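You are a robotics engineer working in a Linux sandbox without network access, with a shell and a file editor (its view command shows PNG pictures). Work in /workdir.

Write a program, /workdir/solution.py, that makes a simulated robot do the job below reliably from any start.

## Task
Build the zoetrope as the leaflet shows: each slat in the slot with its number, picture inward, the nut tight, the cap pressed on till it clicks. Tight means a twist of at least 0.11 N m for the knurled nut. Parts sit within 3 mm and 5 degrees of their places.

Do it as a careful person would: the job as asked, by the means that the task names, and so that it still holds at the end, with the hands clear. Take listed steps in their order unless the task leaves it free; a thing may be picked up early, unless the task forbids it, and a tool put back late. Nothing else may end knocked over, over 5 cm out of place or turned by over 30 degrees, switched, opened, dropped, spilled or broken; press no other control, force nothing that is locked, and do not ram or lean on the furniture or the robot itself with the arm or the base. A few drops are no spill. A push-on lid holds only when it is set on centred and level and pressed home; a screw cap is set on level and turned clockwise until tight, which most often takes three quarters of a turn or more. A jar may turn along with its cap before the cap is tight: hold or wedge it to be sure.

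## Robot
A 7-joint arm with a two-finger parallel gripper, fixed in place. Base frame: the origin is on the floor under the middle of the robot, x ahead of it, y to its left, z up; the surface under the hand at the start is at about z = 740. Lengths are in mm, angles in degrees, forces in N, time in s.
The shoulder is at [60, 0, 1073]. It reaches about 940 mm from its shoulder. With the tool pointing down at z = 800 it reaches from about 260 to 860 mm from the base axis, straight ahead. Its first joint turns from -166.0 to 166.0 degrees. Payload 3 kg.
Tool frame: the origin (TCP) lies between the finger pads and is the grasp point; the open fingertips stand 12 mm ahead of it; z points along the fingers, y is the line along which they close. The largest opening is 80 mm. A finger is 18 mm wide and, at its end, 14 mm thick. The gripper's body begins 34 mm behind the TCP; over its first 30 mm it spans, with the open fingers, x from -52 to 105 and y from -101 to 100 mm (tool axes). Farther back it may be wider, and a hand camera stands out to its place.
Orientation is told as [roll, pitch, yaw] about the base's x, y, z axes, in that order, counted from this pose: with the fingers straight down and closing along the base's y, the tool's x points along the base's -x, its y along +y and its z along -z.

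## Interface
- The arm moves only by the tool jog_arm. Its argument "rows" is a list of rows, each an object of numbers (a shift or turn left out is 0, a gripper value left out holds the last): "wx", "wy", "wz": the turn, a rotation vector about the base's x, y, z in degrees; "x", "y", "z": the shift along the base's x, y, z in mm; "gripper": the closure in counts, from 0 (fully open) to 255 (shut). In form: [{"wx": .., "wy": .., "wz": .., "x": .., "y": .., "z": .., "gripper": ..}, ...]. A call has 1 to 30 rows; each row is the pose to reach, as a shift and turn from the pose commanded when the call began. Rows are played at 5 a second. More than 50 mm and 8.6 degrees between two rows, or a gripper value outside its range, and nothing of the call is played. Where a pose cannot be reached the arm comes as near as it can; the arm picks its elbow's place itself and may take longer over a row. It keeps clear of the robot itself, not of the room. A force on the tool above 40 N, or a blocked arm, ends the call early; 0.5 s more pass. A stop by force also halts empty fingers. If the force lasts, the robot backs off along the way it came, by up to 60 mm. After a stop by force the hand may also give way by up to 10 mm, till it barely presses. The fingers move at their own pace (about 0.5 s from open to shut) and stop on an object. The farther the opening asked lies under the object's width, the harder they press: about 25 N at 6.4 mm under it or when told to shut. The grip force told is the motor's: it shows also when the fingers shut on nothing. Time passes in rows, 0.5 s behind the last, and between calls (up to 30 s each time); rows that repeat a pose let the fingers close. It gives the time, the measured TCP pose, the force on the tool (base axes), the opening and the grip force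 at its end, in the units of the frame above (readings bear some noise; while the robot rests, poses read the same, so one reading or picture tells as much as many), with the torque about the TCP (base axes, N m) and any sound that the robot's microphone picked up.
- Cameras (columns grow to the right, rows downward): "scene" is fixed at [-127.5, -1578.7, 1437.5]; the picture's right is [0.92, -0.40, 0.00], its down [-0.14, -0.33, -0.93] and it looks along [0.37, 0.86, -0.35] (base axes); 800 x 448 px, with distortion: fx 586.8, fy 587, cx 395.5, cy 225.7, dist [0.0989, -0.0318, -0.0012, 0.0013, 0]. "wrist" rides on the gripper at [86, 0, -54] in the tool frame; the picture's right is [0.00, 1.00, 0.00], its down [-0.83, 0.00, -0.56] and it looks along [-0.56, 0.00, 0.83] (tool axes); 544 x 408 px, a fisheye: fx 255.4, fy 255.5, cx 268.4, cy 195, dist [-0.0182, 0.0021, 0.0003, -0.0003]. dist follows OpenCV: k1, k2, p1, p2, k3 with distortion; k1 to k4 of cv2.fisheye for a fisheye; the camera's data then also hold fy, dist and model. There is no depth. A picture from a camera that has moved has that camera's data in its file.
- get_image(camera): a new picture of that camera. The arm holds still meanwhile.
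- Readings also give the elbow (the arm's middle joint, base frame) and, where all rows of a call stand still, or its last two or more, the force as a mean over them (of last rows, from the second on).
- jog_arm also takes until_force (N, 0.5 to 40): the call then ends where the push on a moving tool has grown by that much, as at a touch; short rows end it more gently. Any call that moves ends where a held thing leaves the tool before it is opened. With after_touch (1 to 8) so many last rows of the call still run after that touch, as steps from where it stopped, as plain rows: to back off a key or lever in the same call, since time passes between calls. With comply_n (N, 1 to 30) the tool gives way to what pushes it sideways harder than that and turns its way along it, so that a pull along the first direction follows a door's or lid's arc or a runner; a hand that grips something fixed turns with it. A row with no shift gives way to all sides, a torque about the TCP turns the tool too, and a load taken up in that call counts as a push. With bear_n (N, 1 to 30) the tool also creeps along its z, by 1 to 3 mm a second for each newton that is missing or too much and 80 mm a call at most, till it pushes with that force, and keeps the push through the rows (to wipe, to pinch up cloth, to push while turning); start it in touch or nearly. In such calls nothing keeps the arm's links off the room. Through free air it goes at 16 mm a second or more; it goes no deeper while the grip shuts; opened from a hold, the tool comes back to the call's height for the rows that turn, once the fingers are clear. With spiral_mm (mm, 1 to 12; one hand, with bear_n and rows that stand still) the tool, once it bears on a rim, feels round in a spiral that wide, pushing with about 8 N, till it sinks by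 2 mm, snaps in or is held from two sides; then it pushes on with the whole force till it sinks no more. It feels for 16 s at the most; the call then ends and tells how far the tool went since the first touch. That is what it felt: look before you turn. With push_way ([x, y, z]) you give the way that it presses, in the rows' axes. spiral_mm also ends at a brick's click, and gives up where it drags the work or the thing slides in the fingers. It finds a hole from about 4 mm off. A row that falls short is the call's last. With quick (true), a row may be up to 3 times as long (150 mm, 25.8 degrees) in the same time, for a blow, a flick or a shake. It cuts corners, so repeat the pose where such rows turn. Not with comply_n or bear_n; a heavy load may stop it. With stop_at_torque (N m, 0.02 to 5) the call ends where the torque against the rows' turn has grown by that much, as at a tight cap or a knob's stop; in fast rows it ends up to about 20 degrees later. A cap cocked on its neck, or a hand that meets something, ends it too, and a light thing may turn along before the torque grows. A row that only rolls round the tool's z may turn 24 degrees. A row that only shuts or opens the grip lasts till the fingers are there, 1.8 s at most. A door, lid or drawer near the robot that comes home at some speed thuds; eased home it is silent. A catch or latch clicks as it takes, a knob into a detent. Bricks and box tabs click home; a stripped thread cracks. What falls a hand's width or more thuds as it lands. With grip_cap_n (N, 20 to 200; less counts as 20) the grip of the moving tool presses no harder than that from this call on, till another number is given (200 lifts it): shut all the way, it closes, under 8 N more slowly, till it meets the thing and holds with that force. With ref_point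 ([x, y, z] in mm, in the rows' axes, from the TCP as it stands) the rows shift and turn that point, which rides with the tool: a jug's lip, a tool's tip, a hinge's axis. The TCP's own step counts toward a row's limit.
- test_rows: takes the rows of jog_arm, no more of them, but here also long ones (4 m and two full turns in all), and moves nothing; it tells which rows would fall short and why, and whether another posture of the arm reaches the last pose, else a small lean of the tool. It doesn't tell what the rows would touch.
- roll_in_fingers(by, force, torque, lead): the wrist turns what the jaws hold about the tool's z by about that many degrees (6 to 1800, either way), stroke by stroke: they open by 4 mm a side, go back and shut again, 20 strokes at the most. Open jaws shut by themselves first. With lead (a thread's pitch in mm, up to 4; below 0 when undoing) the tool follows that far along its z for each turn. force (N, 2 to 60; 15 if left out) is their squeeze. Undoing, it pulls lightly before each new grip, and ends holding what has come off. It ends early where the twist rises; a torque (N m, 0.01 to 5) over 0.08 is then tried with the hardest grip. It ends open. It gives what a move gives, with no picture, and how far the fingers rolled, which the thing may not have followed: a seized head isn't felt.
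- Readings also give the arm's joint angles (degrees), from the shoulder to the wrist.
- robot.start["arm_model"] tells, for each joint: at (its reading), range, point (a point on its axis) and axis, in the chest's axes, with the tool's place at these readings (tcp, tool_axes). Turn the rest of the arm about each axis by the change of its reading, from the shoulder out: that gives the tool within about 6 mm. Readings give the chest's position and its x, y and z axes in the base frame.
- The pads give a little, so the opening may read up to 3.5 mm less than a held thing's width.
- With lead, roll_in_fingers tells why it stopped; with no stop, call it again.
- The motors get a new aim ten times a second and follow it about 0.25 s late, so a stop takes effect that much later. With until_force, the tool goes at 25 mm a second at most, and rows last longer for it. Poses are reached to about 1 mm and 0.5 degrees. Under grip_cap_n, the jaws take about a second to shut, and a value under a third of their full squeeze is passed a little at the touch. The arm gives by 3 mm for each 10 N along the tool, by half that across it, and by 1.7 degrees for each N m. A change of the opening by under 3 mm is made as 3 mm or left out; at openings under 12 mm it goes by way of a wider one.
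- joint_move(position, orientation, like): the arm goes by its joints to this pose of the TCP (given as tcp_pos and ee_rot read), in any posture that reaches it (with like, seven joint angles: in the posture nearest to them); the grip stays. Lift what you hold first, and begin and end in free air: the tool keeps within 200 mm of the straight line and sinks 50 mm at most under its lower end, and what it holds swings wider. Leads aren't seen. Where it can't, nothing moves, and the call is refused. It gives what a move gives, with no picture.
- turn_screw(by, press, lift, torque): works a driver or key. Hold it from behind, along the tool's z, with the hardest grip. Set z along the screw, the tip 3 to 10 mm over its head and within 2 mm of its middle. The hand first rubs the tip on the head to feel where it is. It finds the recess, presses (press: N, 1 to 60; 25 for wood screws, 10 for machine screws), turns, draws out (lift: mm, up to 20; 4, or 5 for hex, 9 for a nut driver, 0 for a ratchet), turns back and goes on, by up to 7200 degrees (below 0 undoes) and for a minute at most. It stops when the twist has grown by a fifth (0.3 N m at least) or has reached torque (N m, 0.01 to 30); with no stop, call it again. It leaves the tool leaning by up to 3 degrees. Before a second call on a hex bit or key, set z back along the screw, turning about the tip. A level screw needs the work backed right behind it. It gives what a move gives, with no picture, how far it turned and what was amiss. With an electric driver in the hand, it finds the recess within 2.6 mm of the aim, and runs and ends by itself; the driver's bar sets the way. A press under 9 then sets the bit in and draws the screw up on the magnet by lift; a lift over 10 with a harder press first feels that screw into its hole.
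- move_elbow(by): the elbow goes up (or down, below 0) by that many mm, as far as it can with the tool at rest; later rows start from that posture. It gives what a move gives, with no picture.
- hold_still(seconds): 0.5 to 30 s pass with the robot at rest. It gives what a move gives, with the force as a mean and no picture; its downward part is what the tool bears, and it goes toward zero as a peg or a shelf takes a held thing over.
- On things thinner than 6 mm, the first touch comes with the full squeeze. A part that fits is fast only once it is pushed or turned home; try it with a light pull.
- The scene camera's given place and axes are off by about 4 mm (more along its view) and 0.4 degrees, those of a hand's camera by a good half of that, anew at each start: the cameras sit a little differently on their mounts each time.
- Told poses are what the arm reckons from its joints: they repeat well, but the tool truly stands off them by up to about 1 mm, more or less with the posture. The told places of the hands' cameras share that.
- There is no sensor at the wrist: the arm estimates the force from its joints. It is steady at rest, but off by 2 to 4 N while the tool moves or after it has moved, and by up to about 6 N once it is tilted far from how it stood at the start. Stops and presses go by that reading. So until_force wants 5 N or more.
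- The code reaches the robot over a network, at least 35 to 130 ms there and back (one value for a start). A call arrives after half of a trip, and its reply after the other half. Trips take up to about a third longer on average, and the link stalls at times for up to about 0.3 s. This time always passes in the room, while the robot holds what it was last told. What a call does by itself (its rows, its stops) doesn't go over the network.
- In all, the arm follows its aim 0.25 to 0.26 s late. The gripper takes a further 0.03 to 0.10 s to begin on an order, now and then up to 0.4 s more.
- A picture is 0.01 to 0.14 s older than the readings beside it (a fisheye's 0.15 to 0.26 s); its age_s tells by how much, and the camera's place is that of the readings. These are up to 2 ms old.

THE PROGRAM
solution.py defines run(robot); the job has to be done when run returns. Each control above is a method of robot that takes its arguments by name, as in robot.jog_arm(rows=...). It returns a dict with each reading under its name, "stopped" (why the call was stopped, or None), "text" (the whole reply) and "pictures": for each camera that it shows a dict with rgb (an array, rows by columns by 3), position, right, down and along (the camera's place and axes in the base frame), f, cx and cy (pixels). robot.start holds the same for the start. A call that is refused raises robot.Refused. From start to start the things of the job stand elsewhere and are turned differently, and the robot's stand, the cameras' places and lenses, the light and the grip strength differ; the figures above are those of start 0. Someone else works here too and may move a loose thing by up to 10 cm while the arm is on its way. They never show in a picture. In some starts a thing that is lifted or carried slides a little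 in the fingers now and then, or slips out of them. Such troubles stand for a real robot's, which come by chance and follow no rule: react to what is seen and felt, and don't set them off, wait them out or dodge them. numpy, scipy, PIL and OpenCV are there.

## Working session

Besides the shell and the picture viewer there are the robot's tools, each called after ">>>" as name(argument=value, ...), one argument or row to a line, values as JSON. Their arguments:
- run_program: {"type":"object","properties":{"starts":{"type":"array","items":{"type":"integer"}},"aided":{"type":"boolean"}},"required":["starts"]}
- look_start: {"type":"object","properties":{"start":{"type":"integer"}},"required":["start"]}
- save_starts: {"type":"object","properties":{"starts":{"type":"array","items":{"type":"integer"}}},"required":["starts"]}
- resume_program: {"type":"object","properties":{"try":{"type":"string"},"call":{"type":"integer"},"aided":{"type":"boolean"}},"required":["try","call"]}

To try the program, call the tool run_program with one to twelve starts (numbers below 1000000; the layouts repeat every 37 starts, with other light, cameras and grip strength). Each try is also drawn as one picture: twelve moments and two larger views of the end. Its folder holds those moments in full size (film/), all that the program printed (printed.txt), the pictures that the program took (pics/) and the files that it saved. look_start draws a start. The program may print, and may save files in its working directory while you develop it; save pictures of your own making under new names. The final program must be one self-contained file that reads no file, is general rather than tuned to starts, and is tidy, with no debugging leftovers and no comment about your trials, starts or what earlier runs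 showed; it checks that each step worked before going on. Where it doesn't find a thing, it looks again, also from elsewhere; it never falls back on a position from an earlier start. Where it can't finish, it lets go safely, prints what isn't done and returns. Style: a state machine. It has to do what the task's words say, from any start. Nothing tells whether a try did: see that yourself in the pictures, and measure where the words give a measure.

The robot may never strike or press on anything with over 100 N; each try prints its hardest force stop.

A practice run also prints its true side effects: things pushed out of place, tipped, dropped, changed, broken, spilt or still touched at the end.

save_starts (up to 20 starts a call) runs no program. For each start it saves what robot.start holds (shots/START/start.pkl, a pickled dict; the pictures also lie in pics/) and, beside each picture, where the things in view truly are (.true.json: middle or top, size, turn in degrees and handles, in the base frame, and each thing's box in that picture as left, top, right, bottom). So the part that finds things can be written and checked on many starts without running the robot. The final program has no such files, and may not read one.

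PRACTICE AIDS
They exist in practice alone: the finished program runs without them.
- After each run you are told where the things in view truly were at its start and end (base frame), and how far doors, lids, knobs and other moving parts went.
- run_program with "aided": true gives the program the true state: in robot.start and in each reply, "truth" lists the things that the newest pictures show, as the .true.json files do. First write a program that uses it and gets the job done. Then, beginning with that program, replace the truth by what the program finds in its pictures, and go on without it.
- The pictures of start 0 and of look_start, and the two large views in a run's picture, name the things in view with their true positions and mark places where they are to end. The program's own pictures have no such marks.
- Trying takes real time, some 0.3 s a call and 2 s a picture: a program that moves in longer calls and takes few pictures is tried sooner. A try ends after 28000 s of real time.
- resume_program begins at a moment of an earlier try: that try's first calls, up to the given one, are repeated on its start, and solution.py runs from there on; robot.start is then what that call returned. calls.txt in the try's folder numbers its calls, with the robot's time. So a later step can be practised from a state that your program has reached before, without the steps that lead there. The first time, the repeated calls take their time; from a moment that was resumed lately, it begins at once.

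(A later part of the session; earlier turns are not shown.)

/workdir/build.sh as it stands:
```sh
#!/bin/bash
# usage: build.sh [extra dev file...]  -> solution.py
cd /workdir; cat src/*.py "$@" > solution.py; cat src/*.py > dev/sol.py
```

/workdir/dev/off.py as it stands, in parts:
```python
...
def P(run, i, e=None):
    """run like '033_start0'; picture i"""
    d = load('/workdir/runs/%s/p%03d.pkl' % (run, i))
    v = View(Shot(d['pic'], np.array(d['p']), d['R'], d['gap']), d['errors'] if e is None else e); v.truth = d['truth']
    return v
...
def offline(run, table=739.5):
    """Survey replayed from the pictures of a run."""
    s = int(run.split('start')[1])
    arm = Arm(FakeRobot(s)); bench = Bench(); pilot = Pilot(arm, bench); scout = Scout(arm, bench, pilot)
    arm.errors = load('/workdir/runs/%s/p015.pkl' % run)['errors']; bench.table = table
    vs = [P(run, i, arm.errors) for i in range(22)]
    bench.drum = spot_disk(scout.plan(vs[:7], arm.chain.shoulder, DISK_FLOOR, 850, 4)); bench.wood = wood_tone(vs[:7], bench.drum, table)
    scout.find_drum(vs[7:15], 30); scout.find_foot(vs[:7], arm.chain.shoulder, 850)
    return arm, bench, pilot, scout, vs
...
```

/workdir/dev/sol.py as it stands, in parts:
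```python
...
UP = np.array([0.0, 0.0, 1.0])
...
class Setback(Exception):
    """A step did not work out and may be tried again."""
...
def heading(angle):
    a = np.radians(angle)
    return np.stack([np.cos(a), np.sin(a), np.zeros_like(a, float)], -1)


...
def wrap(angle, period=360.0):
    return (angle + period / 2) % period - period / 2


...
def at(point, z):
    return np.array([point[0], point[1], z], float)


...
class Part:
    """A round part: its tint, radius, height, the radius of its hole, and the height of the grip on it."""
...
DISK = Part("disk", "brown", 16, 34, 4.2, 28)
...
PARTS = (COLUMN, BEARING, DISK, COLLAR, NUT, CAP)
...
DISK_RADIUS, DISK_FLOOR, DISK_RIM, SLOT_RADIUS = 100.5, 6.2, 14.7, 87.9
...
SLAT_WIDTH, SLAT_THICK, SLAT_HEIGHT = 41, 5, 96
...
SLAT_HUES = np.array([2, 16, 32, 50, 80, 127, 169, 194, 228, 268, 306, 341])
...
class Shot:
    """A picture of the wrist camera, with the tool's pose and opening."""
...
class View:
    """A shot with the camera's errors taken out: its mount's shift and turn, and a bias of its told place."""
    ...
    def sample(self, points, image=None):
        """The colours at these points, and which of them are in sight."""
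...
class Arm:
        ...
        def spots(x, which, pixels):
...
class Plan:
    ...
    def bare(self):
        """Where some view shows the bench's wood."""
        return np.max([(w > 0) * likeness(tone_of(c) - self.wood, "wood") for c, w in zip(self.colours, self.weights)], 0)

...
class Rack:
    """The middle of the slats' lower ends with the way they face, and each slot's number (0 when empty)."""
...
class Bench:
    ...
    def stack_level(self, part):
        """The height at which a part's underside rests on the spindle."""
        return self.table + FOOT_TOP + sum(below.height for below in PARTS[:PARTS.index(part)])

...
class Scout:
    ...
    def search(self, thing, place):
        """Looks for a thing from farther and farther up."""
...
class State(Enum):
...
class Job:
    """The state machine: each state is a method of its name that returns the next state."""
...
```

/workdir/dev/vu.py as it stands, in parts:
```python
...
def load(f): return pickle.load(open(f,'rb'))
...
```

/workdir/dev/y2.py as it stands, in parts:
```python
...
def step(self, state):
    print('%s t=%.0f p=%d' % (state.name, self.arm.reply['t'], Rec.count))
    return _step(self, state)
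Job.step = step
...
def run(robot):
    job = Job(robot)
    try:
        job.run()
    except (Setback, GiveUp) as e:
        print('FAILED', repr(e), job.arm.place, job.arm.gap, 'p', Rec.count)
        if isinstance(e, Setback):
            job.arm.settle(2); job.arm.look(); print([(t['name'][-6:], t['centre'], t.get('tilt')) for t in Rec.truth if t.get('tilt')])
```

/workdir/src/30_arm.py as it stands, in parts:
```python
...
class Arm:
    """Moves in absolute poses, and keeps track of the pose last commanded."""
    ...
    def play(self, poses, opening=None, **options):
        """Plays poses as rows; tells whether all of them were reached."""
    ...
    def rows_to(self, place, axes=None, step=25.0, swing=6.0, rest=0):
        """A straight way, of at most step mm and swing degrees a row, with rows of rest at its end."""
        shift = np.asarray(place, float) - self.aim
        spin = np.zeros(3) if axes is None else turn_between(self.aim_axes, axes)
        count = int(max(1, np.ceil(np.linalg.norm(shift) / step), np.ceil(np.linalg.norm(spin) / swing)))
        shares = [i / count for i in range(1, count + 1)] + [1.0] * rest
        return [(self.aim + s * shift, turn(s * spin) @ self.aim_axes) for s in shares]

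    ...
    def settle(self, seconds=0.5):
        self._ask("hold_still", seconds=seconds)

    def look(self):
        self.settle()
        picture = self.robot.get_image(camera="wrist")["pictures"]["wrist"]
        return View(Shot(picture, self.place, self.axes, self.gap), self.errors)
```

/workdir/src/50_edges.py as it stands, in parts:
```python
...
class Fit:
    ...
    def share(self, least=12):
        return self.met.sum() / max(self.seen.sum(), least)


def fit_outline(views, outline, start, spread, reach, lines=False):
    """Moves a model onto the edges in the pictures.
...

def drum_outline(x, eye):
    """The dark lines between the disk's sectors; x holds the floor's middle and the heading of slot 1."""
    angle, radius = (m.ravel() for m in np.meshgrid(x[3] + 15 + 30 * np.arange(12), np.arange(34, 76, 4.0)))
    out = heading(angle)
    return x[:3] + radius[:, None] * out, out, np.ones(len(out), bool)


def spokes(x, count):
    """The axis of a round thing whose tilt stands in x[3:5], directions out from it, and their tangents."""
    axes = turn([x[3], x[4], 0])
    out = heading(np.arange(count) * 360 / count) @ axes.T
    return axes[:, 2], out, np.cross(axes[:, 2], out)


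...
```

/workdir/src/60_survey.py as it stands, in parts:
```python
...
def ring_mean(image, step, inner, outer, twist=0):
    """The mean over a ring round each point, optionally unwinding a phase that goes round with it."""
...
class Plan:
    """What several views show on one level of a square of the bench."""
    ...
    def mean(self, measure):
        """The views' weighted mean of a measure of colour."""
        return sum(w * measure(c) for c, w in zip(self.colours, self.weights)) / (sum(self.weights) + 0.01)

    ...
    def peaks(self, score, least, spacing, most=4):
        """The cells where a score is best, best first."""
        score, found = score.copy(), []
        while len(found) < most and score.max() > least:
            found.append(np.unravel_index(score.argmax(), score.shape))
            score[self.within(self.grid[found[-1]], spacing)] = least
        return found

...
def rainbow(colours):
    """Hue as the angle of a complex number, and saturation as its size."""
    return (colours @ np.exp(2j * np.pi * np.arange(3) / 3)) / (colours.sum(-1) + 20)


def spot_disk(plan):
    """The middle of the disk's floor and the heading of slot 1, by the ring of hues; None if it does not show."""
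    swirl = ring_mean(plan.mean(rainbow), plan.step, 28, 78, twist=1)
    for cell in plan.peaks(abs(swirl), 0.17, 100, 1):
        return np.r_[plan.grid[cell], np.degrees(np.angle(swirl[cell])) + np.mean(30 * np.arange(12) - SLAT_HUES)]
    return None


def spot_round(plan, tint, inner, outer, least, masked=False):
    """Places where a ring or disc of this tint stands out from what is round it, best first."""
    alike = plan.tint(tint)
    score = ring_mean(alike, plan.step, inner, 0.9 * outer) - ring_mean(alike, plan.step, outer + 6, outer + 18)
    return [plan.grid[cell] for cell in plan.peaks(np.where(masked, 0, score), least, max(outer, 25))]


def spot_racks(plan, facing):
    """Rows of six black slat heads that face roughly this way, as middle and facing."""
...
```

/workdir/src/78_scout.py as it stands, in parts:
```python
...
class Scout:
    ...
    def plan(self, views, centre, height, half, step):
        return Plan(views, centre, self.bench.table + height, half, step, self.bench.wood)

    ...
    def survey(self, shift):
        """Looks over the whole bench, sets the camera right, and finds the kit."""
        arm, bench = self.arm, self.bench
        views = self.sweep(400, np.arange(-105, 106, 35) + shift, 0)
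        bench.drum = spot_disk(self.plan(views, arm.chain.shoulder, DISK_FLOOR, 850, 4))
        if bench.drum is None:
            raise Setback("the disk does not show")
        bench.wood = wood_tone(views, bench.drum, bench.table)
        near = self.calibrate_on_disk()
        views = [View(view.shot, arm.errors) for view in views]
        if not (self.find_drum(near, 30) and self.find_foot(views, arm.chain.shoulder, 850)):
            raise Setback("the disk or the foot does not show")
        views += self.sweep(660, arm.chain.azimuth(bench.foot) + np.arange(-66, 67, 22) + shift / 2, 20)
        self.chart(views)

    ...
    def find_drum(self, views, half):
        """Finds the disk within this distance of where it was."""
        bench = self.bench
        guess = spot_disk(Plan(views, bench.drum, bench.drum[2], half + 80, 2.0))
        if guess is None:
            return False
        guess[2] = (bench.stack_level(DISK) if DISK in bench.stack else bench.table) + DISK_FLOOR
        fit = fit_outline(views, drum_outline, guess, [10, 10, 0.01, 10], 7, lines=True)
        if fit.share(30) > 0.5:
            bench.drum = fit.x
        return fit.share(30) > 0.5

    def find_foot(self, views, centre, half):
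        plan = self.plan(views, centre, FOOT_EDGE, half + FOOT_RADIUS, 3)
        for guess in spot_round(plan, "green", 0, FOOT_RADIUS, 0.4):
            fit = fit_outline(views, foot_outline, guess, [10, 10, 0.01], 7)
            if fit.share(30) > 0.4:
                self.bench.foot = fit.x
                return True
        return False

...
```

```bash
cd /workdir
python - <<'E'
f='src/50_edges.py'; s=open(f).read()
a=s.index('def drum_outline'); b=s.index('def spokes')
s=s[:a]+'''def drum_outline(seated, x, eye):
    """The dark lines between the disk's sectors; x holds the floor's middle and the heading of slot 1."""
    angle, radius = (m.ravel() for m in np.meshgrid(x[3] + 15 + 30 * np.arange(12), np.arange(34, 76, 4.0)))
    out = heading(angle)
    start = radius[:, None] * out
    sight = eye - x[:3] - start
    sight /= np.linalg.norm(sight[:, :2], axis=1, keepdims=True)
    to_axis = -(start * sight).sum(1)
    miss = radius ** 2 - to_axis ** 2
    behind_hub = (to_axis > 0) & (miss < DISK.radius ** 2) & (to_axis * sight[:, 2] < 75)
    wall = start + (to_axis + np.sqrt(SLOT_RADIUS ** 2 - miss))[:, None] * sight
    slot = np.round((x[3] - np.degrees(np.arctan2(wall[:, 1], wall[:, 0]))) / 30) % 12 + 1
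    return x[:3] + start, out, ~behind_hub & ~(np.isin(slot, list(seated)) & (wall[:, 2] < SLAT_HEIGHT + 4))


'''+s[b:]
open(f,'w').write(s)
f='src/60_survey.py'; s=open(f).read()
a=s.index('def spot_disk'); b=s.index('def spot_round')
s=s[:a]+'''def spot_disk(plan):
    """Places where the disk's ring of hues shows, best first."""
    swirl = ring_mean(plan.mean(rainbow), plan.step, 28, 78, twist=1)
    return [plan.grid[cell] for cell in plan.peaks(abs(swirl), 0.12, 100, 2)]


def slot_one(views, centre):
    """The heading of slot 1 that fits the hues round the middle of the disk's floor best."""
    angles = np.arange(0, 360, 2.0)
    ring = centre + np.arange(36, 76, 6.0)[:, None, None] * heading(angles)
    hues = sum((rainbow(colours) * shown).sum(0) for colours, shown in (view.sample(ring) for view in views))
    sector = np.round((angles[:, None] - angles) / 30).astype(int) % 12
    return angles[(np.exp(-1j * np.radians(SLAT_HUES[sector])) @ hues).real.argmax()]


'''+s[b:]
open(f,'w').write(s)
f='src/78_scout.py'; s=open(f).read()
s=s.replace('''        bench.drum = spot_disk(self.plan(views, arm.chain.shoulder, DISK_FLOOR, 850, 4))
        if bench.drum is None:
            raise Setback("the disk does not show")
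''','''        spots = spot_disk(self.plan(views, arm.chain.shoulder, DISK_FLOOR, 850, 4))
        if not spots:
            raise Setback("the disk does not show")
        bench.drum = np.r_[spots[0], 0]
''')
a=s.index('        guess = spot_disk(Plan('); b=s.index('    def find_foot')
s=s[:a]+'''        last = at(bench.drum, (bench.stack_level(DISK) if DISK in bench.stack else bench.table) + DISK_FLOOR)
        for guess in [last] + spot_disk(Plan(views, last, last[2], half + 80, 2.0)):
            fit = fit_outline(views, partial(drum_outline, bench.seated), [*guess, slot_one(views, guess)],
                              [10, 10, 0.01, 10], 7, lines=True)
            self.fits = fit
            if fit.share(30) > 0.6 and abs(wrap(fit.x[3] - slot_one(views, fit.x[:3]))) < 10:
                bench.drum = fit.x
                return True
        return False

'''+s[b:]
open(f,'w').write(s)
f='dev/off.py'; s=open(f).read()
s=s.replace("bench.drum = spot_disk(scout.plan(vs[:7], arm.chain.shoulder, DISK_FLOOR, 850, 4));","bench.drum = np.r_[spot_disk(scout.plan(vs[:7], arm.chain.shoulder, DISK_FLOOR, 850, 4))[0], 0];")
open(f,'w').write(s)
E
./build.sh; cat > /tmp/a.py <<'E'
import sys; sys.path.insert(0,'/workdir/dev')
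from off import *
arm,b,pl,sc,vs=offline('035_start0'); print(b.drum, sc.fits.share())
b.stack=list(PARTS)
for i,n in ((31,0),(33,0),(34,0),(36,0),(37,0),(39,0),(40,0),(42,0),(44,1),(46,2)):
  for d in ((0,0),(4,3),(14,-10)):
    b.seated=set(range(1,n+1)); b.drum=np.r_[462.5+d[0],12.7+d[1],813,0]; v=P('035_start0',i)
    print(i, sc.find_drum([v],20), b.drum, '%.2f'%sc.fits.share(), sc.fits.seen.sum(), slot_one([v],b.drum[:3]), end=' | ')
  print()
E
python /tmp/a.py
```

```text
[396.72 229.32 745.69   1.6 ] 1.0
31 True [462.72  12.68 813.7  316.88] 1.00 113 316.0 | 31 True [462.72  12.68 813.7  316.88] 1.00 113 316.0 | 31 True [462.72  12.68 813.7  316.88] 1.00 113 316.0 | 
33 True [462.73  12.57 813.7  316.9 ] 1.00 110 316.0 | 33 True [462.73  12.57 813.7  316.9 ] 1.00 110 316.0 | 33 True [462.73  12.57 813.7  316.9 ] 1.00 110 316.0 | 
34 True [462.62  12.43 813.7  316.9 ] 1.00 110 316.0 | 34 True [462.62  12.43 813.7  316.9 ] 1.00 110 316.0 | 34 True [462.62  12.43 813.7  316.9 ] 1.00 110 316.0 | 
36 True [462.39  12.65 813.7  316.9 ] 1.00 110 316.0 | 36 True [462.39  12.65 813.7  316.9 ] 1.00 110 316.0 | 36 True [462.39  12.65 813.7  316.9 ] 1.00 110 316.0 | 
37 True [462.03  12.75 813.7  315.1 ] 1.00 111 316.0 | 37 True [462.03  12.75 813.7  315.1 ] 1.00 111 316.0 | 37 True [462.03  12.75 813.7  315.1 ] 1.00 111 316.0 | 
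39 True [461.92  12.86 813.7  315.09] 1.00 110 316.0 | 39 True [461.92  12.86 813.7  315.09] 1.00 110 316.0 | 39 True [461.92  12.86 813.7  315.09] 1.00 110 316.0 | 
40 True [462.1   12.69 813.7  315.11] 1.00 112 316.0 | 40 True [462.1   12.69 813.7  315.11] 1.00 112 316.0 | 40 True [462.1   12.69 813.7  315.11] 1.00 112 316.0 | 
42 True [462.56  12.54 813.7  315.15] 1.00 116 316.0 | 42 True [462.56  12.54 813.7  315.15] 1.00 116 316.0 | 42 True [462.56  12.54 813.7  315.15] 1.00 116 316.0 | 
44 True [462.14  12.54 813.7  315.13] 1.00 116 316.0 | 44 True [462.14  12.54 813.7  315.13] 1.00 116 316.0 | 44 True [462.14  12.54 813.7  315.13] 1.00 116 316.0 | 
46 True [462.46  12.51 813.7  315.21] 1.00 70 316.0 | 46 True [462.46  12.51 813.7  315.21] 1.00 70 316.0 | 46 False [476.5   2.7 813.    0. ] 0.28 57 314.0 | 
```

```bash
cd /workdir && cat > dev/rec.py <<'E'


# ---- dev only
import pickle, time, traceback, builtins, os
np.set_printoptions(precision=1, suppress=True, linewidth=200)
_log = open('log.txt', 'a')
def print(*a, **k):
    builtins.print(*a, **k, file=_log, flush=True)
class Rec:
    count = 0; truth = []; calls = 0
class Proxy:
    """Counts calls, logs stops and sounds."""
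    def __init__(self, robot): self._r = robot; self.start = robot.start; self.Refused = robot.Refused
    def __getattr__(self, name):
        def call(**k):
            Rec.calls += 1
            o = getattr(self._r, name)(**k)
            text = o.get('text', '')
            heard = [l for l in text.split('\n') if 'heard' in l]
            if heard or (o.get('stopped') and 'until_force' not in k) or 'hold nothing' in text:
                print('   !', Rec.calls, name, 't=%.0f' % o['t'], o['tcp_pos'], o['finger_gap'], (o.get('stopped') or '')[:150], [h[-80:] for h in heard])
            return o
        return call
Part.__reduce__ = lambda self: self.name.upper()
def _rec_look(self):
    self.settle()
    o = self.robot.get_image(camera="wrist")
    Rec.truth = o.get('truth', [])
    pic = o['pictures']['wrist']
    pickle.dump(dict(pic=pic, p=self.place, R=self.axes, gap=self.gap, errors=self.errors, truth=Rec.truth), open('p%03d.pkl' % Rec.count, 'wb'))
    Rec.count += 1
    return View(Shot(pic, self.place, self.axes, self.gap), self.errors)
Arm.look = _rec_look
def tr(name):
    return [t for t in Rec.truth if name in t['name']]
def dump_state(job):
    b = dict(job.bench.__dict__)
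    b['loose'] = {p.name: v for p, v in b['loose'].items()}; b['stack'] = len(b['stack']); b['racks'] = [(r.pose, list(r.numbers)) for r in b['racks']]
    if os.path.exists('bare.pkl'): b.pop('bare')
    else: pickle.dump(b.pop('bare'), open('bare.pkl', 'wb'))
    pickle.dump(dict(bench=b, errors=job.arm.errors), open('state_%04d.pkl' % Rec.calls, 'wb'))
def resume(robot, run, call):
    d = pickle.load(open('/workdir/runs/%s/state_%04d.pkl' % (run, call), 'rb'))
    first = pickle.load(open('/workdir/runs/%s/start.pkl' % run, 'rb'))
    p = Proxy(robot); p.start = {**first, **{k: v for k, v in robot.start.items() if k != 'arm_model'}}
    job = Job(p); b = job.bench; b.__dict__.update(d['bench']); job.arm.errors = d['errors']
    b.bare = pickle.load(open('/workdir/runs/%s/bare.pkl' % run, 'rb'))
    b.loose = {q: b.loose[q.name] for q in PARTS if q.name in b.loose}; b.stack = list(PARTS[:b.stack]); b.racks = [Rack(*r) for r in b.racks]
    Rec.calls = call; pickle.dump(first, open('start.pkl', 'wb'))
    return job
def fresh(robot):
    pickle.dump({k: v for k, v in robot.start.items() if k not in ('pictures', 'truth')}, open('start.pkl', 'wb'))
    return Job(Proxy(robot))
E
python - <<'E'
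f='/workdir/dev/y2.py'; s=open(f).read()
s=s.replace("""    print('%s t=%.0f p=%d' % (state.name, self.arm.reply['t'], Rec.count))
""","""    if state is State.CHOOSE: dump_state(self)
    else: print('%s t=%.0f p=%d c=%d' % (state.name, self.arm.reply['t'], Rec.count, Rec.calls))
""").replace("job = Job(robot)","job = fresh(robot)")
s=s.replace("""            job.arm.settle(2); job.arm.look();""","""            job.arm.settle(2); job.arm.look(); job.arm.play(job.arm.rows_to(job.arm.place + 100 * UP)); job.arm.look();""")
open(f,'w').write(s)
E
./build.sh dev/rec.py dev/y2.py
```

```text
(no output)
```

>>> run_program(
  starts=[0,2,5,7,8,10,12,13],
  aided=true,
)

```text
start 0: the program ran to its end; ended at 272 s after 191 calls; force stops 0; side effects: none; picture: runs/036_start0/film.png
truly, at the start (base frame, mm): iron foot middle [463.0, 12.0, 809.0], turned 15.0 degrees; wooden column middle [498.0, 369.0, 758.0], turned -89.0 degrees; thrust bearing middle [677.0, 202.0, 745.0], turned 76.0 degrees; slotted drum disk middle [396.0, 229.0, 757.0], turned -88.0 degrees; nylon collar middle [635.0, -464.0, 744.0], turned -85.0 degrees; picture slat middle [554.0, -214.0, 794.0], turned -84.0 degrees; picture slat middle [565.0, 363.0, 794.0], turned -90.0 degrees; picture slat middle [564.0, -317.0, 794.0], turned -84.0 degrees; picture slat middle [565.0, 259.0, 794.0], turned -90.0 degrees; picture slat middle [565.0, 155.0, 794.0], turned -90.0 degrees; picture slat middle [575.0, -421.0, 794.0], turned -84.0 degrees; picture slat middle [565.0, 415.0, 794.0], turned -90.0 degrees; picture slat middle [559.0, -266.0, 794.0], turned -84.0 degrees; picture slat middle [565.0, 207.0, 794.0], turned -90.0 degrees; picture slat middle [570.0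, -369.0, 794.0], turned -84.0 degrees; picture slat middle [565.0, 311.0, 794.0], turned -90.0 degrees
truly, at the end (base frame, mm): iron foot middle [463.0, 12.0, 809.0], turned 15.0 degrees; wooden column middle [462.0, 12.0, 780.0], turned -37.0 degrees; slotted drum disk middle [463.0, 12.0, 825.0], turned -133.0 degrees; picture slat middle [554.0, -214.0, 794.0], turned -84.0 degrees; picture slat middle [565.0, 363.0, 794.0], turned -90.0 degrees; picture slat middle [564.0, -317.0, 794.0], turned -84.0 degrees; picture slat middle [565.0, 259.0, 794.0], turned -90.0 degrees; picture slat middle [575.0, -421.0, 794.0], turned -84.0 degrees; picture slat middle [565.0, 415.0, 794.0], turned -90.0 degrees; picture slat middle [559.0, -266.0, 794.0], turned -84.0 degrees; picture slat middle [570.0, -369.0, 794.0], turned -84.0 degrees; picture slat middle [565.0, 311.0, 794.0], turned -90.0 degrees; picture slat middle [548.0, -162.0, 794.0], turned -84.0 degrees; rim hoop middle [384.0, -223.0, 747.0], turned -6.0 degrees; knurled nut middle [346.0, -436.0, 747.0], turned 77.0 degrees; spindle cap middle [366.0, -538.0, 749.0], turned -173.0 degrees

start 2: the program did not end by itself; ended at 51075 s after 32107 calls; force stops 0; side effects: none; picture: runs/036_start2/film.png
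truly, at the start (base frame, mm): iron foot middle [480.0, 50.0, 809.0], turned -90.0 degrees; wooden column middle [392.0, 553.0, 758.0], turned -172.0 degrees; thrust bearing middle [352.0, 435.0, 745.0], turned 73.0 degrees; slotted drum disk middle [417.0, 283.0, 757.0], turned 180.0 degrees; nylon collar middle [401.0, -423.0, 744.0], turned 161.0 degrees; picture slat middle [544.0, -190.0, 794.0], turned -91.0 degrees; picture slat middle [587.0, 397.0, 794.0], turned -93.0 degrees; picture slat middle [542.0, -294.0, 794.0], turned -91.0 degrees; picture slat middle [581.0, 293.0, 794.0], turned -93.0 degrees; picture slat middle [576.0, 189.0, 794.0], turned -93.0 degrees; picture slat middle [540.0, -398.0, 794.0], turned -91.0 degrees; picture slat middle [590.0, 449.0, 794.0], turned -93.0 degrees; picture slat middle [543.0, -242.0, 794.0], turned -91.0 degrees; picture slat middle [579.0, 241.0, 794.0], turned -93.0 degrees; picture slat middle [541.0, -346.0, 794.0], turned -91.0 degrees; picture slat middle [584.0, 345.0, 794.0], turned -93.0 degrees
truly, at the end (base frame, mm): iron foot middle [480.0, 50.0, 809.0], turned -90.0 degrees; wooden column middle [392.0, 553.0, 758.0], turned -172.0 degrees; thrust bearing middle [352.0, 435.0, 745.0], turned 73.0 degrees; slotted drum disk middle [417.0, 283.0, 757.0], turned 180.0 degrees; picture slat middle [544.0, -190.0, 794.0], turned -91.0 degrees; picture slat middle [587.0, 397.0, 794.0], turned -93.0 degrees; picture slat middle [581.0, 293.0, 794.0], turned -93.0 degrees; picture slat middle [576.0, 189.0, 794.0], turned -93.0 degrees; picture slat middle [590.0, 449.0, 794.0], turned -93.0 degrees; picture slat middle [579.0, 241.0, 794.0], turned -93.0 degrees; picture slat middle [584.0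, 345.0, 794.0], turned -93.0 degrees; picture slat middle [545.0, -138.0, 794.0], turned -91.0 degrees; rim hoop middle [366.0, -157.0, 747.0], turned -76.0 degrees; knurled nut middle [676.0, -231.0, 747.0], turned 175.0 degrees; slat holder middle [583.0, 319.0, 749.0], turned -93.0 degrees

start 5: the program ran to its end; ended at 80 s after 66 calls; force stops 0; side effects: none; picture: runs/036_start5/film.png
truly, at the start (base frame, mm): iron foot middle [357.0, 440.0, 809.0], turned 38.0 degrees; wooden column middle [70.0, 754.0, 758.0], turned -118.0 degrees; thrust bearing middle [256.0, 816.0, 745.0], turned -31.0 degrees; slotted drum disk middle [139.0, 549.0, 757.0], turned -41.0 degrees; nylon collar middle [687.0, 72.0, 744.0], turned -171.0 degrees; picture slat middle [579.0, 376.0, 794.0], turned -44.0 degrees; picture slat middle [187.0, 748.0, 794.0], turned -45.0 degrees; picture slat middle [653.0, 303.0, 794.0], turned -44.0 degrees; picture slat middle [261.0, 674.0, 794.0], turned -45.0 degrees; picture slat middle [334.0, 600.0, 794.0], turned -45.0 degrees; picture slat middle [728.0, 231.0, 794.0], turned -44.0 degrees; picture slat middle [150.0, 785.0, 794.0], turned -45.0 degrees; picture slat middle [616.0, 340.0, 794.0], turned -44.0 degrees; picture slat middle [297.0, 637.0, 794.0], turned -45.0 degrees; picture slat middle [690.0, 267.0, 794.0], turned -44.0 degrees; picture slat middle [224.0, 711.0, 794.0], turned -45.0 degrees
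truly, at the end (base frame, mm): iron foot middle [357.0, 440.0, 809.0], turned 38.0 degrees; wooden column middle [70.0, 754.0, 758.0], turned -118.0 degrees; thrust bearing middle [256.0, 816.0, 745.0], turned -31.0 degrees; slotted drum disk middle [139.0, 549.0, 757.0], turned -41.0 degrees; nylon collar middle [687.0, 72.0, 744.0], turned -171.0 degrees; picture slat middle [579.0, 376.0, 794.0], turned -44.0 degrees; picture slat middle [187.0, 748.0, 794.0], turned -45.0 degrees; picture slat middle [653.0, 303.0, 794.0], turned -44.0 degrees; picture slat middle [261.0, 674.0, 794.0], turned -45.0 degrees; picture slat middle [334.0, 600.0, 794.0], turned -45.0 degrees; picture slat middle [728.0, 231.0, 794.0], turned -44.0 degrees; picture slat middle [150.0, 785.0, 794.0], turned -45.0 degrees; picture slat middle [616.0, 340.0, 794.0], turned -44.0 degrees; picture slat middle [297.0, 637.0, 794.0], turned -45.0 degrees; picture slat middle [690.0, 267.0, 794.0], turned -44.0 degrees; picture slat middle [224.0, 711.0, 794.0], turned -45.0 degrees

start 7: the program ran to its end; ended at 2487 s after 1517 calls; force stops 0; side effects: none; picture: runs/036_start7/film.png
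truly, at the start (base frame, mm): iron foot middle [562.0, 465.0, 809.0], turned -42.0 degrees; wooden column middle [137.0, 790.0, 758.0], turned -94.0 degrees; slotted drum disk middle [211.0, 519.0, 757.0], turned -40.0 degrees; nylon collar middle [612.0, 44.0, 744.0], turned 120.0 degrees; picture slat middle [682.0, 298.0, 794.0], turned -36.0 degrees; picture slat middle [284.0, 685.0, 794.0], turned -42.0 degrees; picture slat middle [766.0, 237.0, 794.0], turned -36.0 degrees; picture slat middle [361.0, 616.0, 794.0], turned -42.0 degrees; picture slat middle [439.0, 547.0, 794.0], turned -42.0 degrees; picture slat middle [851.0, 176.0, 794.0], turned -36.0 degrees; picture slat middle [245.0, 720.0, 794.0], turned -42.0 degrees; picture slat middle [724.0, 267.0, 794.0], turned -36.0 degrees; picture slat middle [400.0, 582.0, 794.0], turned -42.0 degrees; picture slat middle [809.0, 206.0, 794.0], turned -36.0 degrees; picture slat middle [323.0, 651.0, 794.0], turned -42.0 degrees; picture slat middle [640.0, 328.0, 794.0], turned -36.0 degrees
truly, at the end (base frame, mm): iron foot middle [561.0, 467.0, 809.0], turned -43.0 degrees; slotted drum disk middle [561.0, 467.0, 825.0], turned -130.0 degrees; nylon collar middle [561.0, 467.0, 846.0], turned -136.0 degrees; picture slat middle [628.0, 410.0, 862.0], turned -130.0 degrees; picture slat middle [284.0, 685.0, 794.0], turned -42.0 degrees; picture slat middle [766.0, 237.0, 794.0], turned -36.0 degrees; picture slat middle [361.0, 616.0, 794.0], turned -42.0 degrees; picture slat middle [439.0, 547.0, 794.0], turned -42.0 degrees; picture slat middle [851.0, 176.0, 794.0], turned -36.0 degrees; picture slat middle [245.0, 720.0, 794.0], turned -42.0 degrees; picture slat middle [724.0, 267.0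, 794.0], turned -36.0 degrees; picture slat middle [400.0, 582.0, 794.0], turned -42.0 degrees; picture slat middle [809.0, 206.0, 794.0], turned -36.0 degrees; picture slat middle [323.0, 651.0, 794.0], turned -42.0 degrees; picture slat middle [640.0, 328.0, 794.0], turned -36.0 degrees; rim hoop middle [540.0, 189.0, 747.0], turned 51.0 degrees

start 8: the program ran to its end; ended at 81 s after 67 calls; force stops 0; side effects: none; picture: runs/036_start8/film.png
truly, at the start (base frame, mm): iron foot middle [376.0, 419.0, 809.0], turned 114.0 degrees; wooden column middle [246.0, 739.0, 758.0], turned 68.0 degrees; slotted drum disk middle [84.0, 493.0, 757.0], turned -45.0 degrees; nylon collar middle [666.0, 27.0, 744.0], turned 88.0 degrees; picture slat middle [580.0, 329.0, 794.0], turned -39.0 degrees; picture slat middle [134.0, 735.0, 794.0], turned -51.0 degrees; picture slat middle [661.0, 264.0, 794.0], turned -39.0 degrees; picture slat middle [199.0, 654.0, 794.0], turned -51.0 degrees; picture slat middle [265.0, 572.0, 794.0], turned -51.0 degrees; picture slat middle [742.0, 199.0, 794.0], turned -39.0 degrees; picture slat middle [102.0, 775.0, 794.0], turned -51.0 degrees; picture slat middle [620.0, 297.0, 794.0], turned -39.0 degrees; picture slat middle [232.0, 613.0, 794.0], turned -51.0 degrees; picture slat middle [702.0, 232.0, 794.0], turned -39.0 degrees; picture slat middle [167.0, 694.0, 794.0], turned -51.0 degrees; picture slat middle [539.0, 362.0, 794.0], turned -39.0 degrees
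truly, at the end (base frame, mm): iron foot middle [376.0, 419.0, 809.0], turned 114.0 degrees; wooden column middle [246.0, 739.0, 758.0], turned 68.0 degrees; thrust bearing middle [-59.0, 710.0, 745.0], turned -67.0 degrees; slotted drum disk middle [84.0, 493.0, 757.0], turned -45.0 degrees; nylon collar middle [666.0, 27.0, 744.0], turned 88.0 degrees; picture slat middle [580.0, 329.0, 794.0], turned -39.0 degrees; picture slat middle [134.0, 735.0, 794.0], turned -51.0 degrees; picture slat middle [661.0, 264.0, 794.0], turned -39.0 degrees; picture slat middle [199.0, 654.0, 794.0], turned -51.0 degrees; picture slat middle [265.0, 572.0, 794.0], turned -51.0 degrees; picture slat middle [742.0, 199.0, 794.0], turned -39.0 degrees; picture slat middle [102.0, 775.0, 794.0], turned -51.0 degrees; picture slat middle [620.0, 297.0, 794.0], turned -39.0 degrees; picture slat middle [232.0, 613.0, 794.0], turned -51.0 degrees; picture slat middle [702.0, 232.0, 794.0], turned -39.0 degrees; picture slat middle [167.0, 694.0, 794.0], turned -51.0 degrees

start 10: the program ran to its end; ended at 80 s after 66 calls; force stops 0; side effects: none; picture: runs/036_start10/film.png
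truly, at the start (base frame, mm): iron foot middle [295.0, 403.0, 809.0], turned -26.0 degrees; slotted drum disk middle [143.0, 553.0, 757.0], turned -46.0 degrees; nylon collar middle [523.0, 35.0, 744.0], turned -53.0 degrees; picture slat middle [580.0, 345.0, 794.0], turned -37.0 degrees; picture slat middle [191.0, 767.0, 794.0], turned -52.0 degrees; picture slat middle [663.0, 283.0, 794.0], turned -37.0 degrees; picture slat middle [255.0, 685.0, 794.0], turned -52.0 degrees; picture slat middle [319.0, 603.0, 794.0], turned -52.0 degrees; picture slat middle [746.0, 220.0, 794.0], turned -37.0 degrees; picture slat middle [159.0, 808.0, 794.0], turned -52.0 degrees; picture slat middle [621.0, 314.0, 794.0], turned -37.0 degrees; picture slat middle [287.0, 644.0, 794.0], turned -52.0 degrees; picture slat middle [704.0, 251.0, 794.0], turned -37.0 degrees; picture slat middle [223.0, 726.0, 794.0], turned -52.0 degrees; picture slat middle [538.0, 377.0, 794.0], turned -37.0 degrees; rim hoop middle [442.0, 234.0, 747.0], turned 124.0 degrees
truly, at the end (base frame, mm): iron foot middle [295.0, 403.0, 809.0], turned -26.0 degrees; wooden column middle [-37.0, 661.0, 758.0], turned -160.0 degrees; thrust bearing middle [48.0, 828.0, 745.0], turned -168.0 degrees; slotted drum disk middle [143.0, 553.0, 757.0], turned -46.0 degrees; nylon collar middle [523.0, 35.0, 744.0], turned -53.0 degrees; picture slat middle [580.0, 345.0, 794.0], turned -37.0 degrees; picture slat middle [191.0, 767.0, 794.0], turned -52.0 degrees; picture slat middle [663.0, 283.0, 794.0], turned -37.0 degrees; picture slat middle [255.0, 685.0, 794.0], turned -52.0 degrees; picture slat middle [319.0, 603.0, 794.0], turned -52.0 degrees; picture slat middle [746.0, 220.0, 794.0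], turned -37.0 degrees; picture slat middle [159.0, 808.0, 794.0], turned -52.0 degrees; picture slat middle [621.0, 314.0, 794.0], turned -37.0 degrees; picture slat middle [287.0, 644.0, 794.0], turned -52.0 degrees; picture slat middle [704.0, 251.0, 794.0], turned -37.0 degrees; picture slat middle [223.0, 726.0, 794.0], turned -52.0 degrees

start 12: the program ran to its end; ended at 590 s after 309 calls; force stops 0; side effects: none; picture: runs/036_start12/film.png
truly, at the start (base frame, mm): iron foot middle [375.0, 322.0, 809.0], turned 73.0 degrees; wooden column middle [108.0, 622.0, 758.0], turned 71.0 degrees; slotted drum disk middle [223.0, 470.0, 757.0], turned -45.0 degrees; nylon collar middle [674.0, 43.0, 744.0], turned 22.0 degrees; picture slat middle [622.0, 344.0, 794.0], turned -46.0 degrees; picture slat middle [326.0, 676.0, 794.0], turned -43.0 degrees; picture slat middle [695.0, 270.0, 794.0], turned -46.0 degrees; picture slat middle [403.0, 605.0, 794.0], turned -43.0 degrees; picture slat middle [479.0, 534.0, 794.0], turned -43.0 degrees; picture slat middle [768.0, 196.0, 794.0], turned -46.0 degrees; picture slat middle [288.0, 712.0, 794.0], turned -43.0 degrees; picture slat middle [658.0, 307.0, 794.0], turned -46.0 degrees; picture slat middle [441.0, 570.0, 794.0], turned -43.0 degrees; picture slat middle [731.0, 233.0, 794.0], turned -46.0 degrees; picture slat middle [365.0, 641.0, 794.0], turned -43.0 degrees; picture slat middle [585.0, 381.0, 794.0], turned -46.0 degrees
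truly, at the end (base frame, mm): iron foot middle [375.0, 322.0, 809.0], turned 73.0 degrees; slotted drum disk middle [375.0, 323.0, 825.0], turned -136.0 degrees; nylon collar middle [375.0, 322.0, 846.0], turned 111.0 degrees; picture slat middle [436.0, 260.0, 862.0], turned -135.0 degrees; picture slat middle [326.0, 676.0, 794.0], turned -43.0 degrees; picture slat middle [695.0, 270.0, 794.0], turned -45.0 degrees; picture slat middle [403.0, 605.0, 794.0], turned -43.0 degrees; picture slat middle [479.0, 534.0, 794.0], turned -43.0 degrees; picture slat middle [768.0, 196.0, 794.0], turned -45.0 degrees; picture slat middle [288.0, 712.0, 794.0], turned -43.0 degrees; picture slat middle [658.0, 307.0, 794.0], turned -45.0 degrees; picture slat middle [441.0, 570.0, 794.0], turned -43.0 degrees; picture slat middle [731.0, 233.0, 794.0], turned -45.0 degrees; picture slat middle [365.0, 641.0, 794.0], turned -43.0 degrees; picture slat middle [585.0, 381.0, 794.0], turned -45.0 degrees; rim hoop middle [556.0, 159.0, 747.0], turned -25.0 degrees

start 13: the program ran to its end; ended at 802 s after 481 calls; force stops 0; side effects: none; picture: runs/036_start13/film.png
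truly, at the start (base frame, mm): iron foot middle [455.0, 307.0, 809.0], turned 147.0 degrees; wooden column middle [108.0, 658.0, 758.0], turned -151.0 degrees; thrust bearing middle [338.0, 433.0, 745.0], turned -93.0 degrees; slotted drum disk middle [153.0, 381.0, 757.0], turned 128.0 degrees; nylon collar middle [597.0, -101.0, 744.0], turned -133.0 degrees; picture slat middle [669.0, 238.0, 794.0], turned -48.0 degrees; picture slat middle [230.0, 665.0, 794.0], turned -39.0 degrees; picture slat middle [739.0, 162.0, 794.0], turned -48.0 degrees; picture slat middle [310.0, 599.0, 794.0], turned -39.0 degrees; picture slat middle [391.0, 532.0, 794.0], turned -39.0 degrees; picture slat middle [809.0, 85.0, 794.0], turned -48.0 degrees; picture slat middle [190.0, 698.0, 794.0], turned -39.0 degrees; picture slat middle [704.0, 200.0, 794.0], turned -48.0 degrees; picture slat middle [351.0, 565.0, 794.0], turned -39.0 degrees; picture slat middle [774.0, 123.0, 794.0], turned -48.0 degrees; picture slat middle [270.0, 632.0, 794.0], turned -39.0 degrees
truly, at the end (base frame, mm): iron foot middle [455.0, 307.0, 809.0], turned 147.0 degrees; slotted drum disk middle [455.0, 307.0, 825.0], turned 53.0 degrees; nylon collar middle [455.0, 307.0, 846.0], turned -73.0 degrees; picture slat middle [384.0, 360.0, 862.0], turned 53.0 degrees; picture slat middle [419.0, 391.0, 862.0], turned 23.0 degrees; picture slat middle [466.0, 397.0, 862.0], turned -7.0 degrees; picture slat middle [510.0, 380.0, 862.0], turned -37.0 degrees; picture slat middle [536.0, 341.0, 862.0], turned -67.0 degrees; picture slat middle [542.0, 297.0, 862.0], turned -97.0 degrees; picture slat middle [525.0, 254.0, 862.0], turned -127.0 degrees; picture slat middle [489.0, 226.0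, 862.0], turned -157.0 degrees; picture slat middle [444.0, 220.0, 862.0], turned 173.0 degrees; picture slat middle [404.0, 239.0, 862.0], turned 143.0 degrees; picture slat middle [271.0, 632.0, 794.0], turned -39.0 degrees; picture slat middle [635.0, 277.0, 794.0], turned -48.0 degrees; rim hoop middle [544.0, 102.0, 747.0], turned -39.0 degrees
```

```bash
cd /workdir; du -sh runs/036_*; for s in 0 2 5 7 8 10 12 13; do echo "== $s"; wc -l < runs/036_start$s/log.txt; tail -n 5 runs/036_start$s/log.txt | cut -c1-330; done
```

```text
45M	runs/036_start0
21M	runs/036_start10
60M	runs/036_start12
67M	runs/036_start13
7.1G	runs/036_start2
21M	runs/036_start5
322M	runs/036_start7
22M	runs/036_start8
== 0
18
FETCH_PART t=247 p=34 c=170
FETCH_PART t=253 p=35 c=175
   ! 185 jog_arm t=266 [347.7, -437.7, 777.0] 0.0 stopped in row 3: the held thing left the tool; the commanded pose is now the measured one []
FAILED Setback('a move ended early: stopped in row 3: the held thing left the tool; the commanded pose is now the measured one') [ 347.7 -437.7  777. ] 0.0 p 36
[]
== 2
2465
FETCH_PART t=50979 p=7399 c=32047
FETCH_PART t=51000 p=7402 c=32060
FETCH_PART t=51020 p=7405 c=32073
FETCH_PART t=51041 p=7408 c=32086
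FETCH_PART t=51061 p=7411 c=32099
== 5
3
SURVEY t=0 p=0 c=0
FAILED Setback('joint_move was refused: it found no way there; nothing moved') [  76.6  556.1 1059.6] 80.0 p 15
[]
== 7
133
FETCH_SLAT t=2451 p=328 c=1493
SEAT_SLAT t=2467 p=329 c=1506
   hand 1 (1, 0) [-0.5  0.  88.1] gap 5.0 true (array([-0.3, -0.1, -0.7]), 0) drum [561.2 467.1 813.6 319.5]
FETCH_SLAT t=2487 p=330 c=1517
FAILED GiveUp('there is no place from which to look at slat 2') [627.8 410.8 926.2] 8.0 p 330
== 8
3
SURVEY t=0 p=0 c=0
FAILED Setback('joint_move was refused: it found no way there; nothing moved') [  19.7  493.9 1060.6] 80.1 p 15
[]
== 10
3
SURVEY t=0 p=0 c=0
FAILED Setback('joint_move was refused: it found no way there; nothing moved') [  84.9  561.3 1060.7] 80.0 p 15
[]
== 12
38
FETCH_SLAT t=552 p=52 c=285
SEAT_SLAT t=569 p=53 c=298
   hand 1 (1, 0) [-0.4  0.  88.4] gap 4.9 true (array([-0.2,  0.2, -0.5]), 0) drum [374.5 321.6 813.6 314.8]
FETCH_SLAT t=590 p=54 c=309
FAILED GiveUp('there is no place from which to look at slat 2') [436.2 259.5 926.4] 8.0 p 54
== 13
59
FETCH_SLAT t=765 p=58 c=456
SEAT_SLAT t=784 p=59 c=470
   hand 10 (1, 0) [-0.1  0.  88.3] gap 5.1 true (array([-0.7, -0.2, -0.2]), 0) drum [455.3 305.7 813.6 142.8]
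FETCH_SLAT t=802 p=60 c=481
FAILED GiveUp('there is no place from which to look at slat 11') [402.3 235.3 926.3] 8.1 p 60
```

```bash
cd /workdir/runs && python - <<'E'
import glob,os,re
for run,keep in (('036_start2',40),):
    for f in glob.glob(run+'/p*.pkl'):
        if int(re.search(r'p(\d+)\.pkl',f).group(1))>keep: os.remove(f)
    for f in glob.glob(run+'/pics/*'):
        if int(os.path.basename(f).split('_')[0])>200: os.remove(f)
E
du -sh 036_start2; head -8 036_start2/log.txt; echo; cut -c1-220 036_start7/log.txt | awk 'NR<=26 || NR>108' | grep -v FETCH_PART | head -40; grep -c FETCH_PART 036_start7/log.txt; grep -n FETCH_PART 036_start7/log.txt | sed -n '1,12p'; grep -h "hand" 036_start13/log.txt 036_start12/log.txt | cut -c1-200; grep -h "twist\|cap \[\|!" 036_start1[23]/log.txt | cut -c1-200
```

```text
52M	036_start2
SURVEY t=0 p=0 c=0
FETCH_PART t=93 p=22 c=79
FETCH_PART t=129 p=25 c=93
FETCH_PART t=150 p=28 c=106
FETCH_PART t=171 p=31 c=119
FETCH_PART t=192 p=34 c=132
FETCH_PART t=212 p=37 c=145
FETCH_PART t=233 p=40 c=158

SURVEY t=0 p=0 c=0
   hand disk [-0.   0.  27.9] gap 31.8 fix [ 1.8 -0.2  0. ] 0.83 free [ 0.8 -0.4 -0.7] [-2.8 -8.7] 0.61 true [(array([ 0.3, -0.8, -0.3]), 0)] foot [561.3 466.8]
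THREAD_PART t=2211 p=320 c=1414
   hand collar [ 0.1  0.  13.9] gap 23.3 fix [-0.7  0.  -0. ] 0.93 free [-5.7  0.2  3.5] [-0.2 -0.3] 0.93 true [(array([-0.1, -0.5, -1.2]), 0)] foot [560.8 466.6]
THREAD_PART t=2242 p=323 c=1436
   hand nut [ 0.   0.  13.8] gap 27.5 fix [-0.2 -0.1 -0. ] 0.54 free [ 1.3  0.  -1. ] [-1.9 -4.5] 0.80 true [] foot [561.  466.7]
   touch [561.3 466.9 871.7] aim z 864.2 [ 1.3 -0.6 -0.5] stopped in row 13: the force on the tool
TIGHTEN_NUT t=2254 p=324 c=1444
   ! 1447 roll_in_fingers t=2396 [561.4, 466.4, 867.3] 42.6 the twist at the wrist rose to the torque asked for []
twist 0.12 [0.5 0.1 0.2] [561.  466.6 867.1]
twist 0.09 [0.4 0.  0.2] [561.  466.6 867.1]
twist 0.13 [ 0.4 -0.1  0.2] [561.  466.6 867.1]
twist 0.29000000000000004 [ 0.3 -0.1  0.4] [560.8 467.  867.4]
THREAD_PART t=2426 p=326 c=1471
   hand cap [ 0.5  0.  16.3] gap 17.2 fix [-0.7 -0.2 -0. ] 0.91 free [-1.8  0.4  1.2] [ 0.7 -2.1] 0.95 true [] foot [560.6 466.9]
PRESS_CAP t=2432 p=327 c=1477
   ! 1488 jog_arm t=2446 [560.8, 467.7, 884.1] 17.2  ['heard: snap']
cap [560.8 467.7 884.1] [-7.2 -7.8 24.6]
FETCH_SLAT t=2451 p=328 c=1493
SEAT_SLAT t=2467 p=329 c=1506
   hand 1 (1, 0) [-0.5  0.  88.1] gap 5.0 true (array([-0.3, -0.1, -0.7]), 0) drum [561.2 467.1 813.6 319.5]
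FETCH_SLAT t=2487 p=330 c=1517
FAILED GiveUp('there is no place from which to look at slat 2') [627.8 410.8 926.2] 8.0 p 330
102
2:FETCH_PART t=94 p=22 c=79
3:FETCH_PART t=128 p=25 c=93
4:FETCH_PART t=149 p=28 c=106
5:FETCH_PART t=169 p=31 c=119
6:FETCH_PART t=190 p=34 c=132
7:FETCH_PART t=210 p=37 c=145
8:FETCH_PART t=231 p=40 c=158
9:FETCH_PART t=252 p=43 c=171
10:FETCH_PART t=272 p=46 c=184
11:FETCH_PART t=293 p=49 c=197
12:FETCH_PART t=314 p=52 c=210
13:FETCH_PART t=334 p=55 c=223
   hand column [-0.1  0.  24.3] gap 35.9 fix [-0.4  0.1  0. ] 0.85 free [-4.1 -0.1  1.8] [-0.5 -0. ] 0.96 true [(array([-0.8, -0.1, -0.7]), 0)] foot [455.  306.3]
   hand bearing [ 0.1  0.  13.6] gap 29.2 fix [-0.6 -0.1 -0. ] 1.00 free [ 0.  -0.1 -0.3] [ 0.3 -0.5] 0.98 true [(array([-1.5,  0.2, -0.3]), 0)] foot [455.2 306.4]
   hand disk [ 0.2  0.  28.4] gap 31.5 fix [-0.7  0.4 -0. ] 0.71 free [ 2.5  0.3 -2.2] [-0.9 -4.5] 0.69 true [(array([ 0.3,  0.7, -1.4]), 0)] foot [455.3 306.6]
   hand collar [-0.   0.  13.7] gap 23.0 fix [-0.3  0.3  0. ] 0.98 free [-1.8  0.2  1. ] [-1.5 -0.9] 0.93 true [(array([-0.5,  0.5, -0.9]), 0)] foot [454.9 306.5]
   hand nut [-0.1  0.  14.2] gap 26.9 fix [-0.6  0.2  0. ] 0.67 free [-1.4  0.2  0.5] [-1.7  0.8] 0.85 true [(array([-0.4,  0.4, -0.7]), 1)] foot [454.9 306.4]
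   hand cap [ 0.1  0.  16.1] gap 16.8 fix [-1.   0.2  0. ] 0.95 free [-1.   0.5 -0.1] [-1.7 -0.8] 0.95 true [] foot [454.6 306.2]
   hand 1 (1, 0) [-0.3  0.  88.8] gap 4.8 true (array([-0.9,  1.2, -0.7]), 0) drum [454.6 306.3 813.6 142.5]
   hand 2 (-1, 0) [ 0.3  0.  87.9] gap 5.1 true (array([-1.3, -0.8, -0.7]), 0) drum [455.2 306.2 813.6 142.4]
   hand 3 (1, 0) [-0.1  0.  88.3] gap 5.1 true (array([ 0.5,  0.8, -1. ]), 0) drum [455.  306.4 813.6 142.4]
   hand 4 (1, 0) [ 0.1  0.  88.3] gap 5.1 true (array([ 0.9,  0.3, -0.8]), 0) drum [455.1 307.1 813.6 142.3]
   hand 5 (1, 0) [ 0.4  0.  88.6] gap 5.1 true (array([ 1.1, -0.4, -0.4]), 0) drum [455.  306.8 813.6 142.1]
   hand 6 (-1, 0) [-0.   0.  88.3] gap 5.1 true (array([-2.3,  0.7, -0.4]), 0) drum [454.9 306.3 813.6 142. ]
   hand 7 (-1, 0) [-0.2  0.  88.3] gap 5.1 true (array([-1.1,  1.1, -0.5]), 0) drum [455.2 306.3 813.6 142.4]
   hand 8 (1, 0) [ 0.   0.  88.2] gap 5.1 true (array([ 0.6, -0.4, -0.8]), 0) drum [455.5 306.  813.6 142.4]
   hand 9 (1, 0) [-0.2  0.  88.5] gap 5.1 true (array([-0.7, -0.2, -1.1]), 0) drum [455.2 305.8 813.6 142.8]
   hand 10 (1, 0) [-0.1  0.  88.3] gap 5.1 true (array([-0.7, -0.2, -0.2]), 0) drum [455.3 305.7 813.6 142.8]
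   hand column [ 0.2  0.  24.3] gap 35.7 fix [0.3 0.4 0. ] 0.60 free [-4.7  0.2  2.5] [-0.6 -0.2] 0.92 true [(array([-1.1, -0.1, -0.2]), 0)] foot [374.5 321.5]
   hand bearing [-0.   0.  13.8] gap 28.9 fix [0.5 0.4 0. ] 0.96 free [ 1.3  0.4 -0.6] [-0.8  0.4] 0.96 true [(array([-0.5, -0.7, -0.2]), 0)] foot [374.4 321.3]
   hand disk [ 0.   0.  27.8] gap 31.9 fix [-0.   0.3 -0. ] 0.90 free [ 1.7  0.6 -2. ] [ 0.1 -4.5] 0.76 true [(array([-1. ,  0.7, -0.7]), 0)] foot [374.2 321.4]
   hand collar [-0.1  0.  13.8] gap 22.8 fix [-0.3  0.4 -0. ] 0.95 free [-2.3  0.4  1.2] [-1.7  0.3] 0.95 true [(array([-1. ,  0.1, -0.3]), 0)] foot [374.4 321.6]
   hand nut [ 0.   0.  13.6] gap 27.4 fix [-0.5  0.4 -0. ] 0.61 free [ 2.   0.5 -1.6] [ 3.4 -0.5] 0.76 true [] foot [374.3 321.5]
   hand cap [-0.1  0.  16.2] gap 16.7 fix [-0.3  0.7 -0. ] 0.71 free [-2.8  0.4  2.2] [-0.4  0.7] 0.95 true [] foot [374.1 321.6]
   hand 1 (1, 0) [-0.4  0.  88.4] gap 4.9 true (array([-0.2,  0.2, -0.5]), 0) drum [374.5 321.6 813.6 314.8]
   ! 245 roll_in_fingers t=502 [374.9, 321.4, 863.8] 40.7 the twist at the wrist rose to the torque asked for []
twist 0.07 [-0.2 -0.1  0.4] [374.9 321.4 863.7]
twist 0.33 [-0.1 -0.2  0.6] [374.9 321.4 863.7]
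   hand cap [-0.1  0.  16.2] gap 16.7 fix [-0.3  0.7 -0. ] 0.71 free [-2.8  0.4  2.2] [-0.4  0.7] 0.95 true [] foot [374.1 321.6]
   ! 280 jog_arm t=547 [374.6, 322.0, 883.4] 16.7  ['heard: snap']
cap [374.6 322.  883.4] [-2.2 -1.5 14.9]
   ! 192 roll_in_fingers t=414 [454.8, 306.2, 868.3] 40.7 the twist at the wrist rose to the torque asked for []
twist 0.25 [ 0.1 -0.   0.3] [454.8 306.2 868.3]
   hand cap [ 0.1  0.  16.1] gap 16.8 fix [-1.   0.2  0. ] 0.95 free [-1.   0.5 -0.1] [-1.7 -0.8] 0.95 true [] foot [454.6 306.2]
   ! 227 jog_arm t=456 [455.3, 307.0, 883.2] 16.8  ['heard: snap']
cap [455.3 307.  883.2] [-6.5 -1.  21.2]
```

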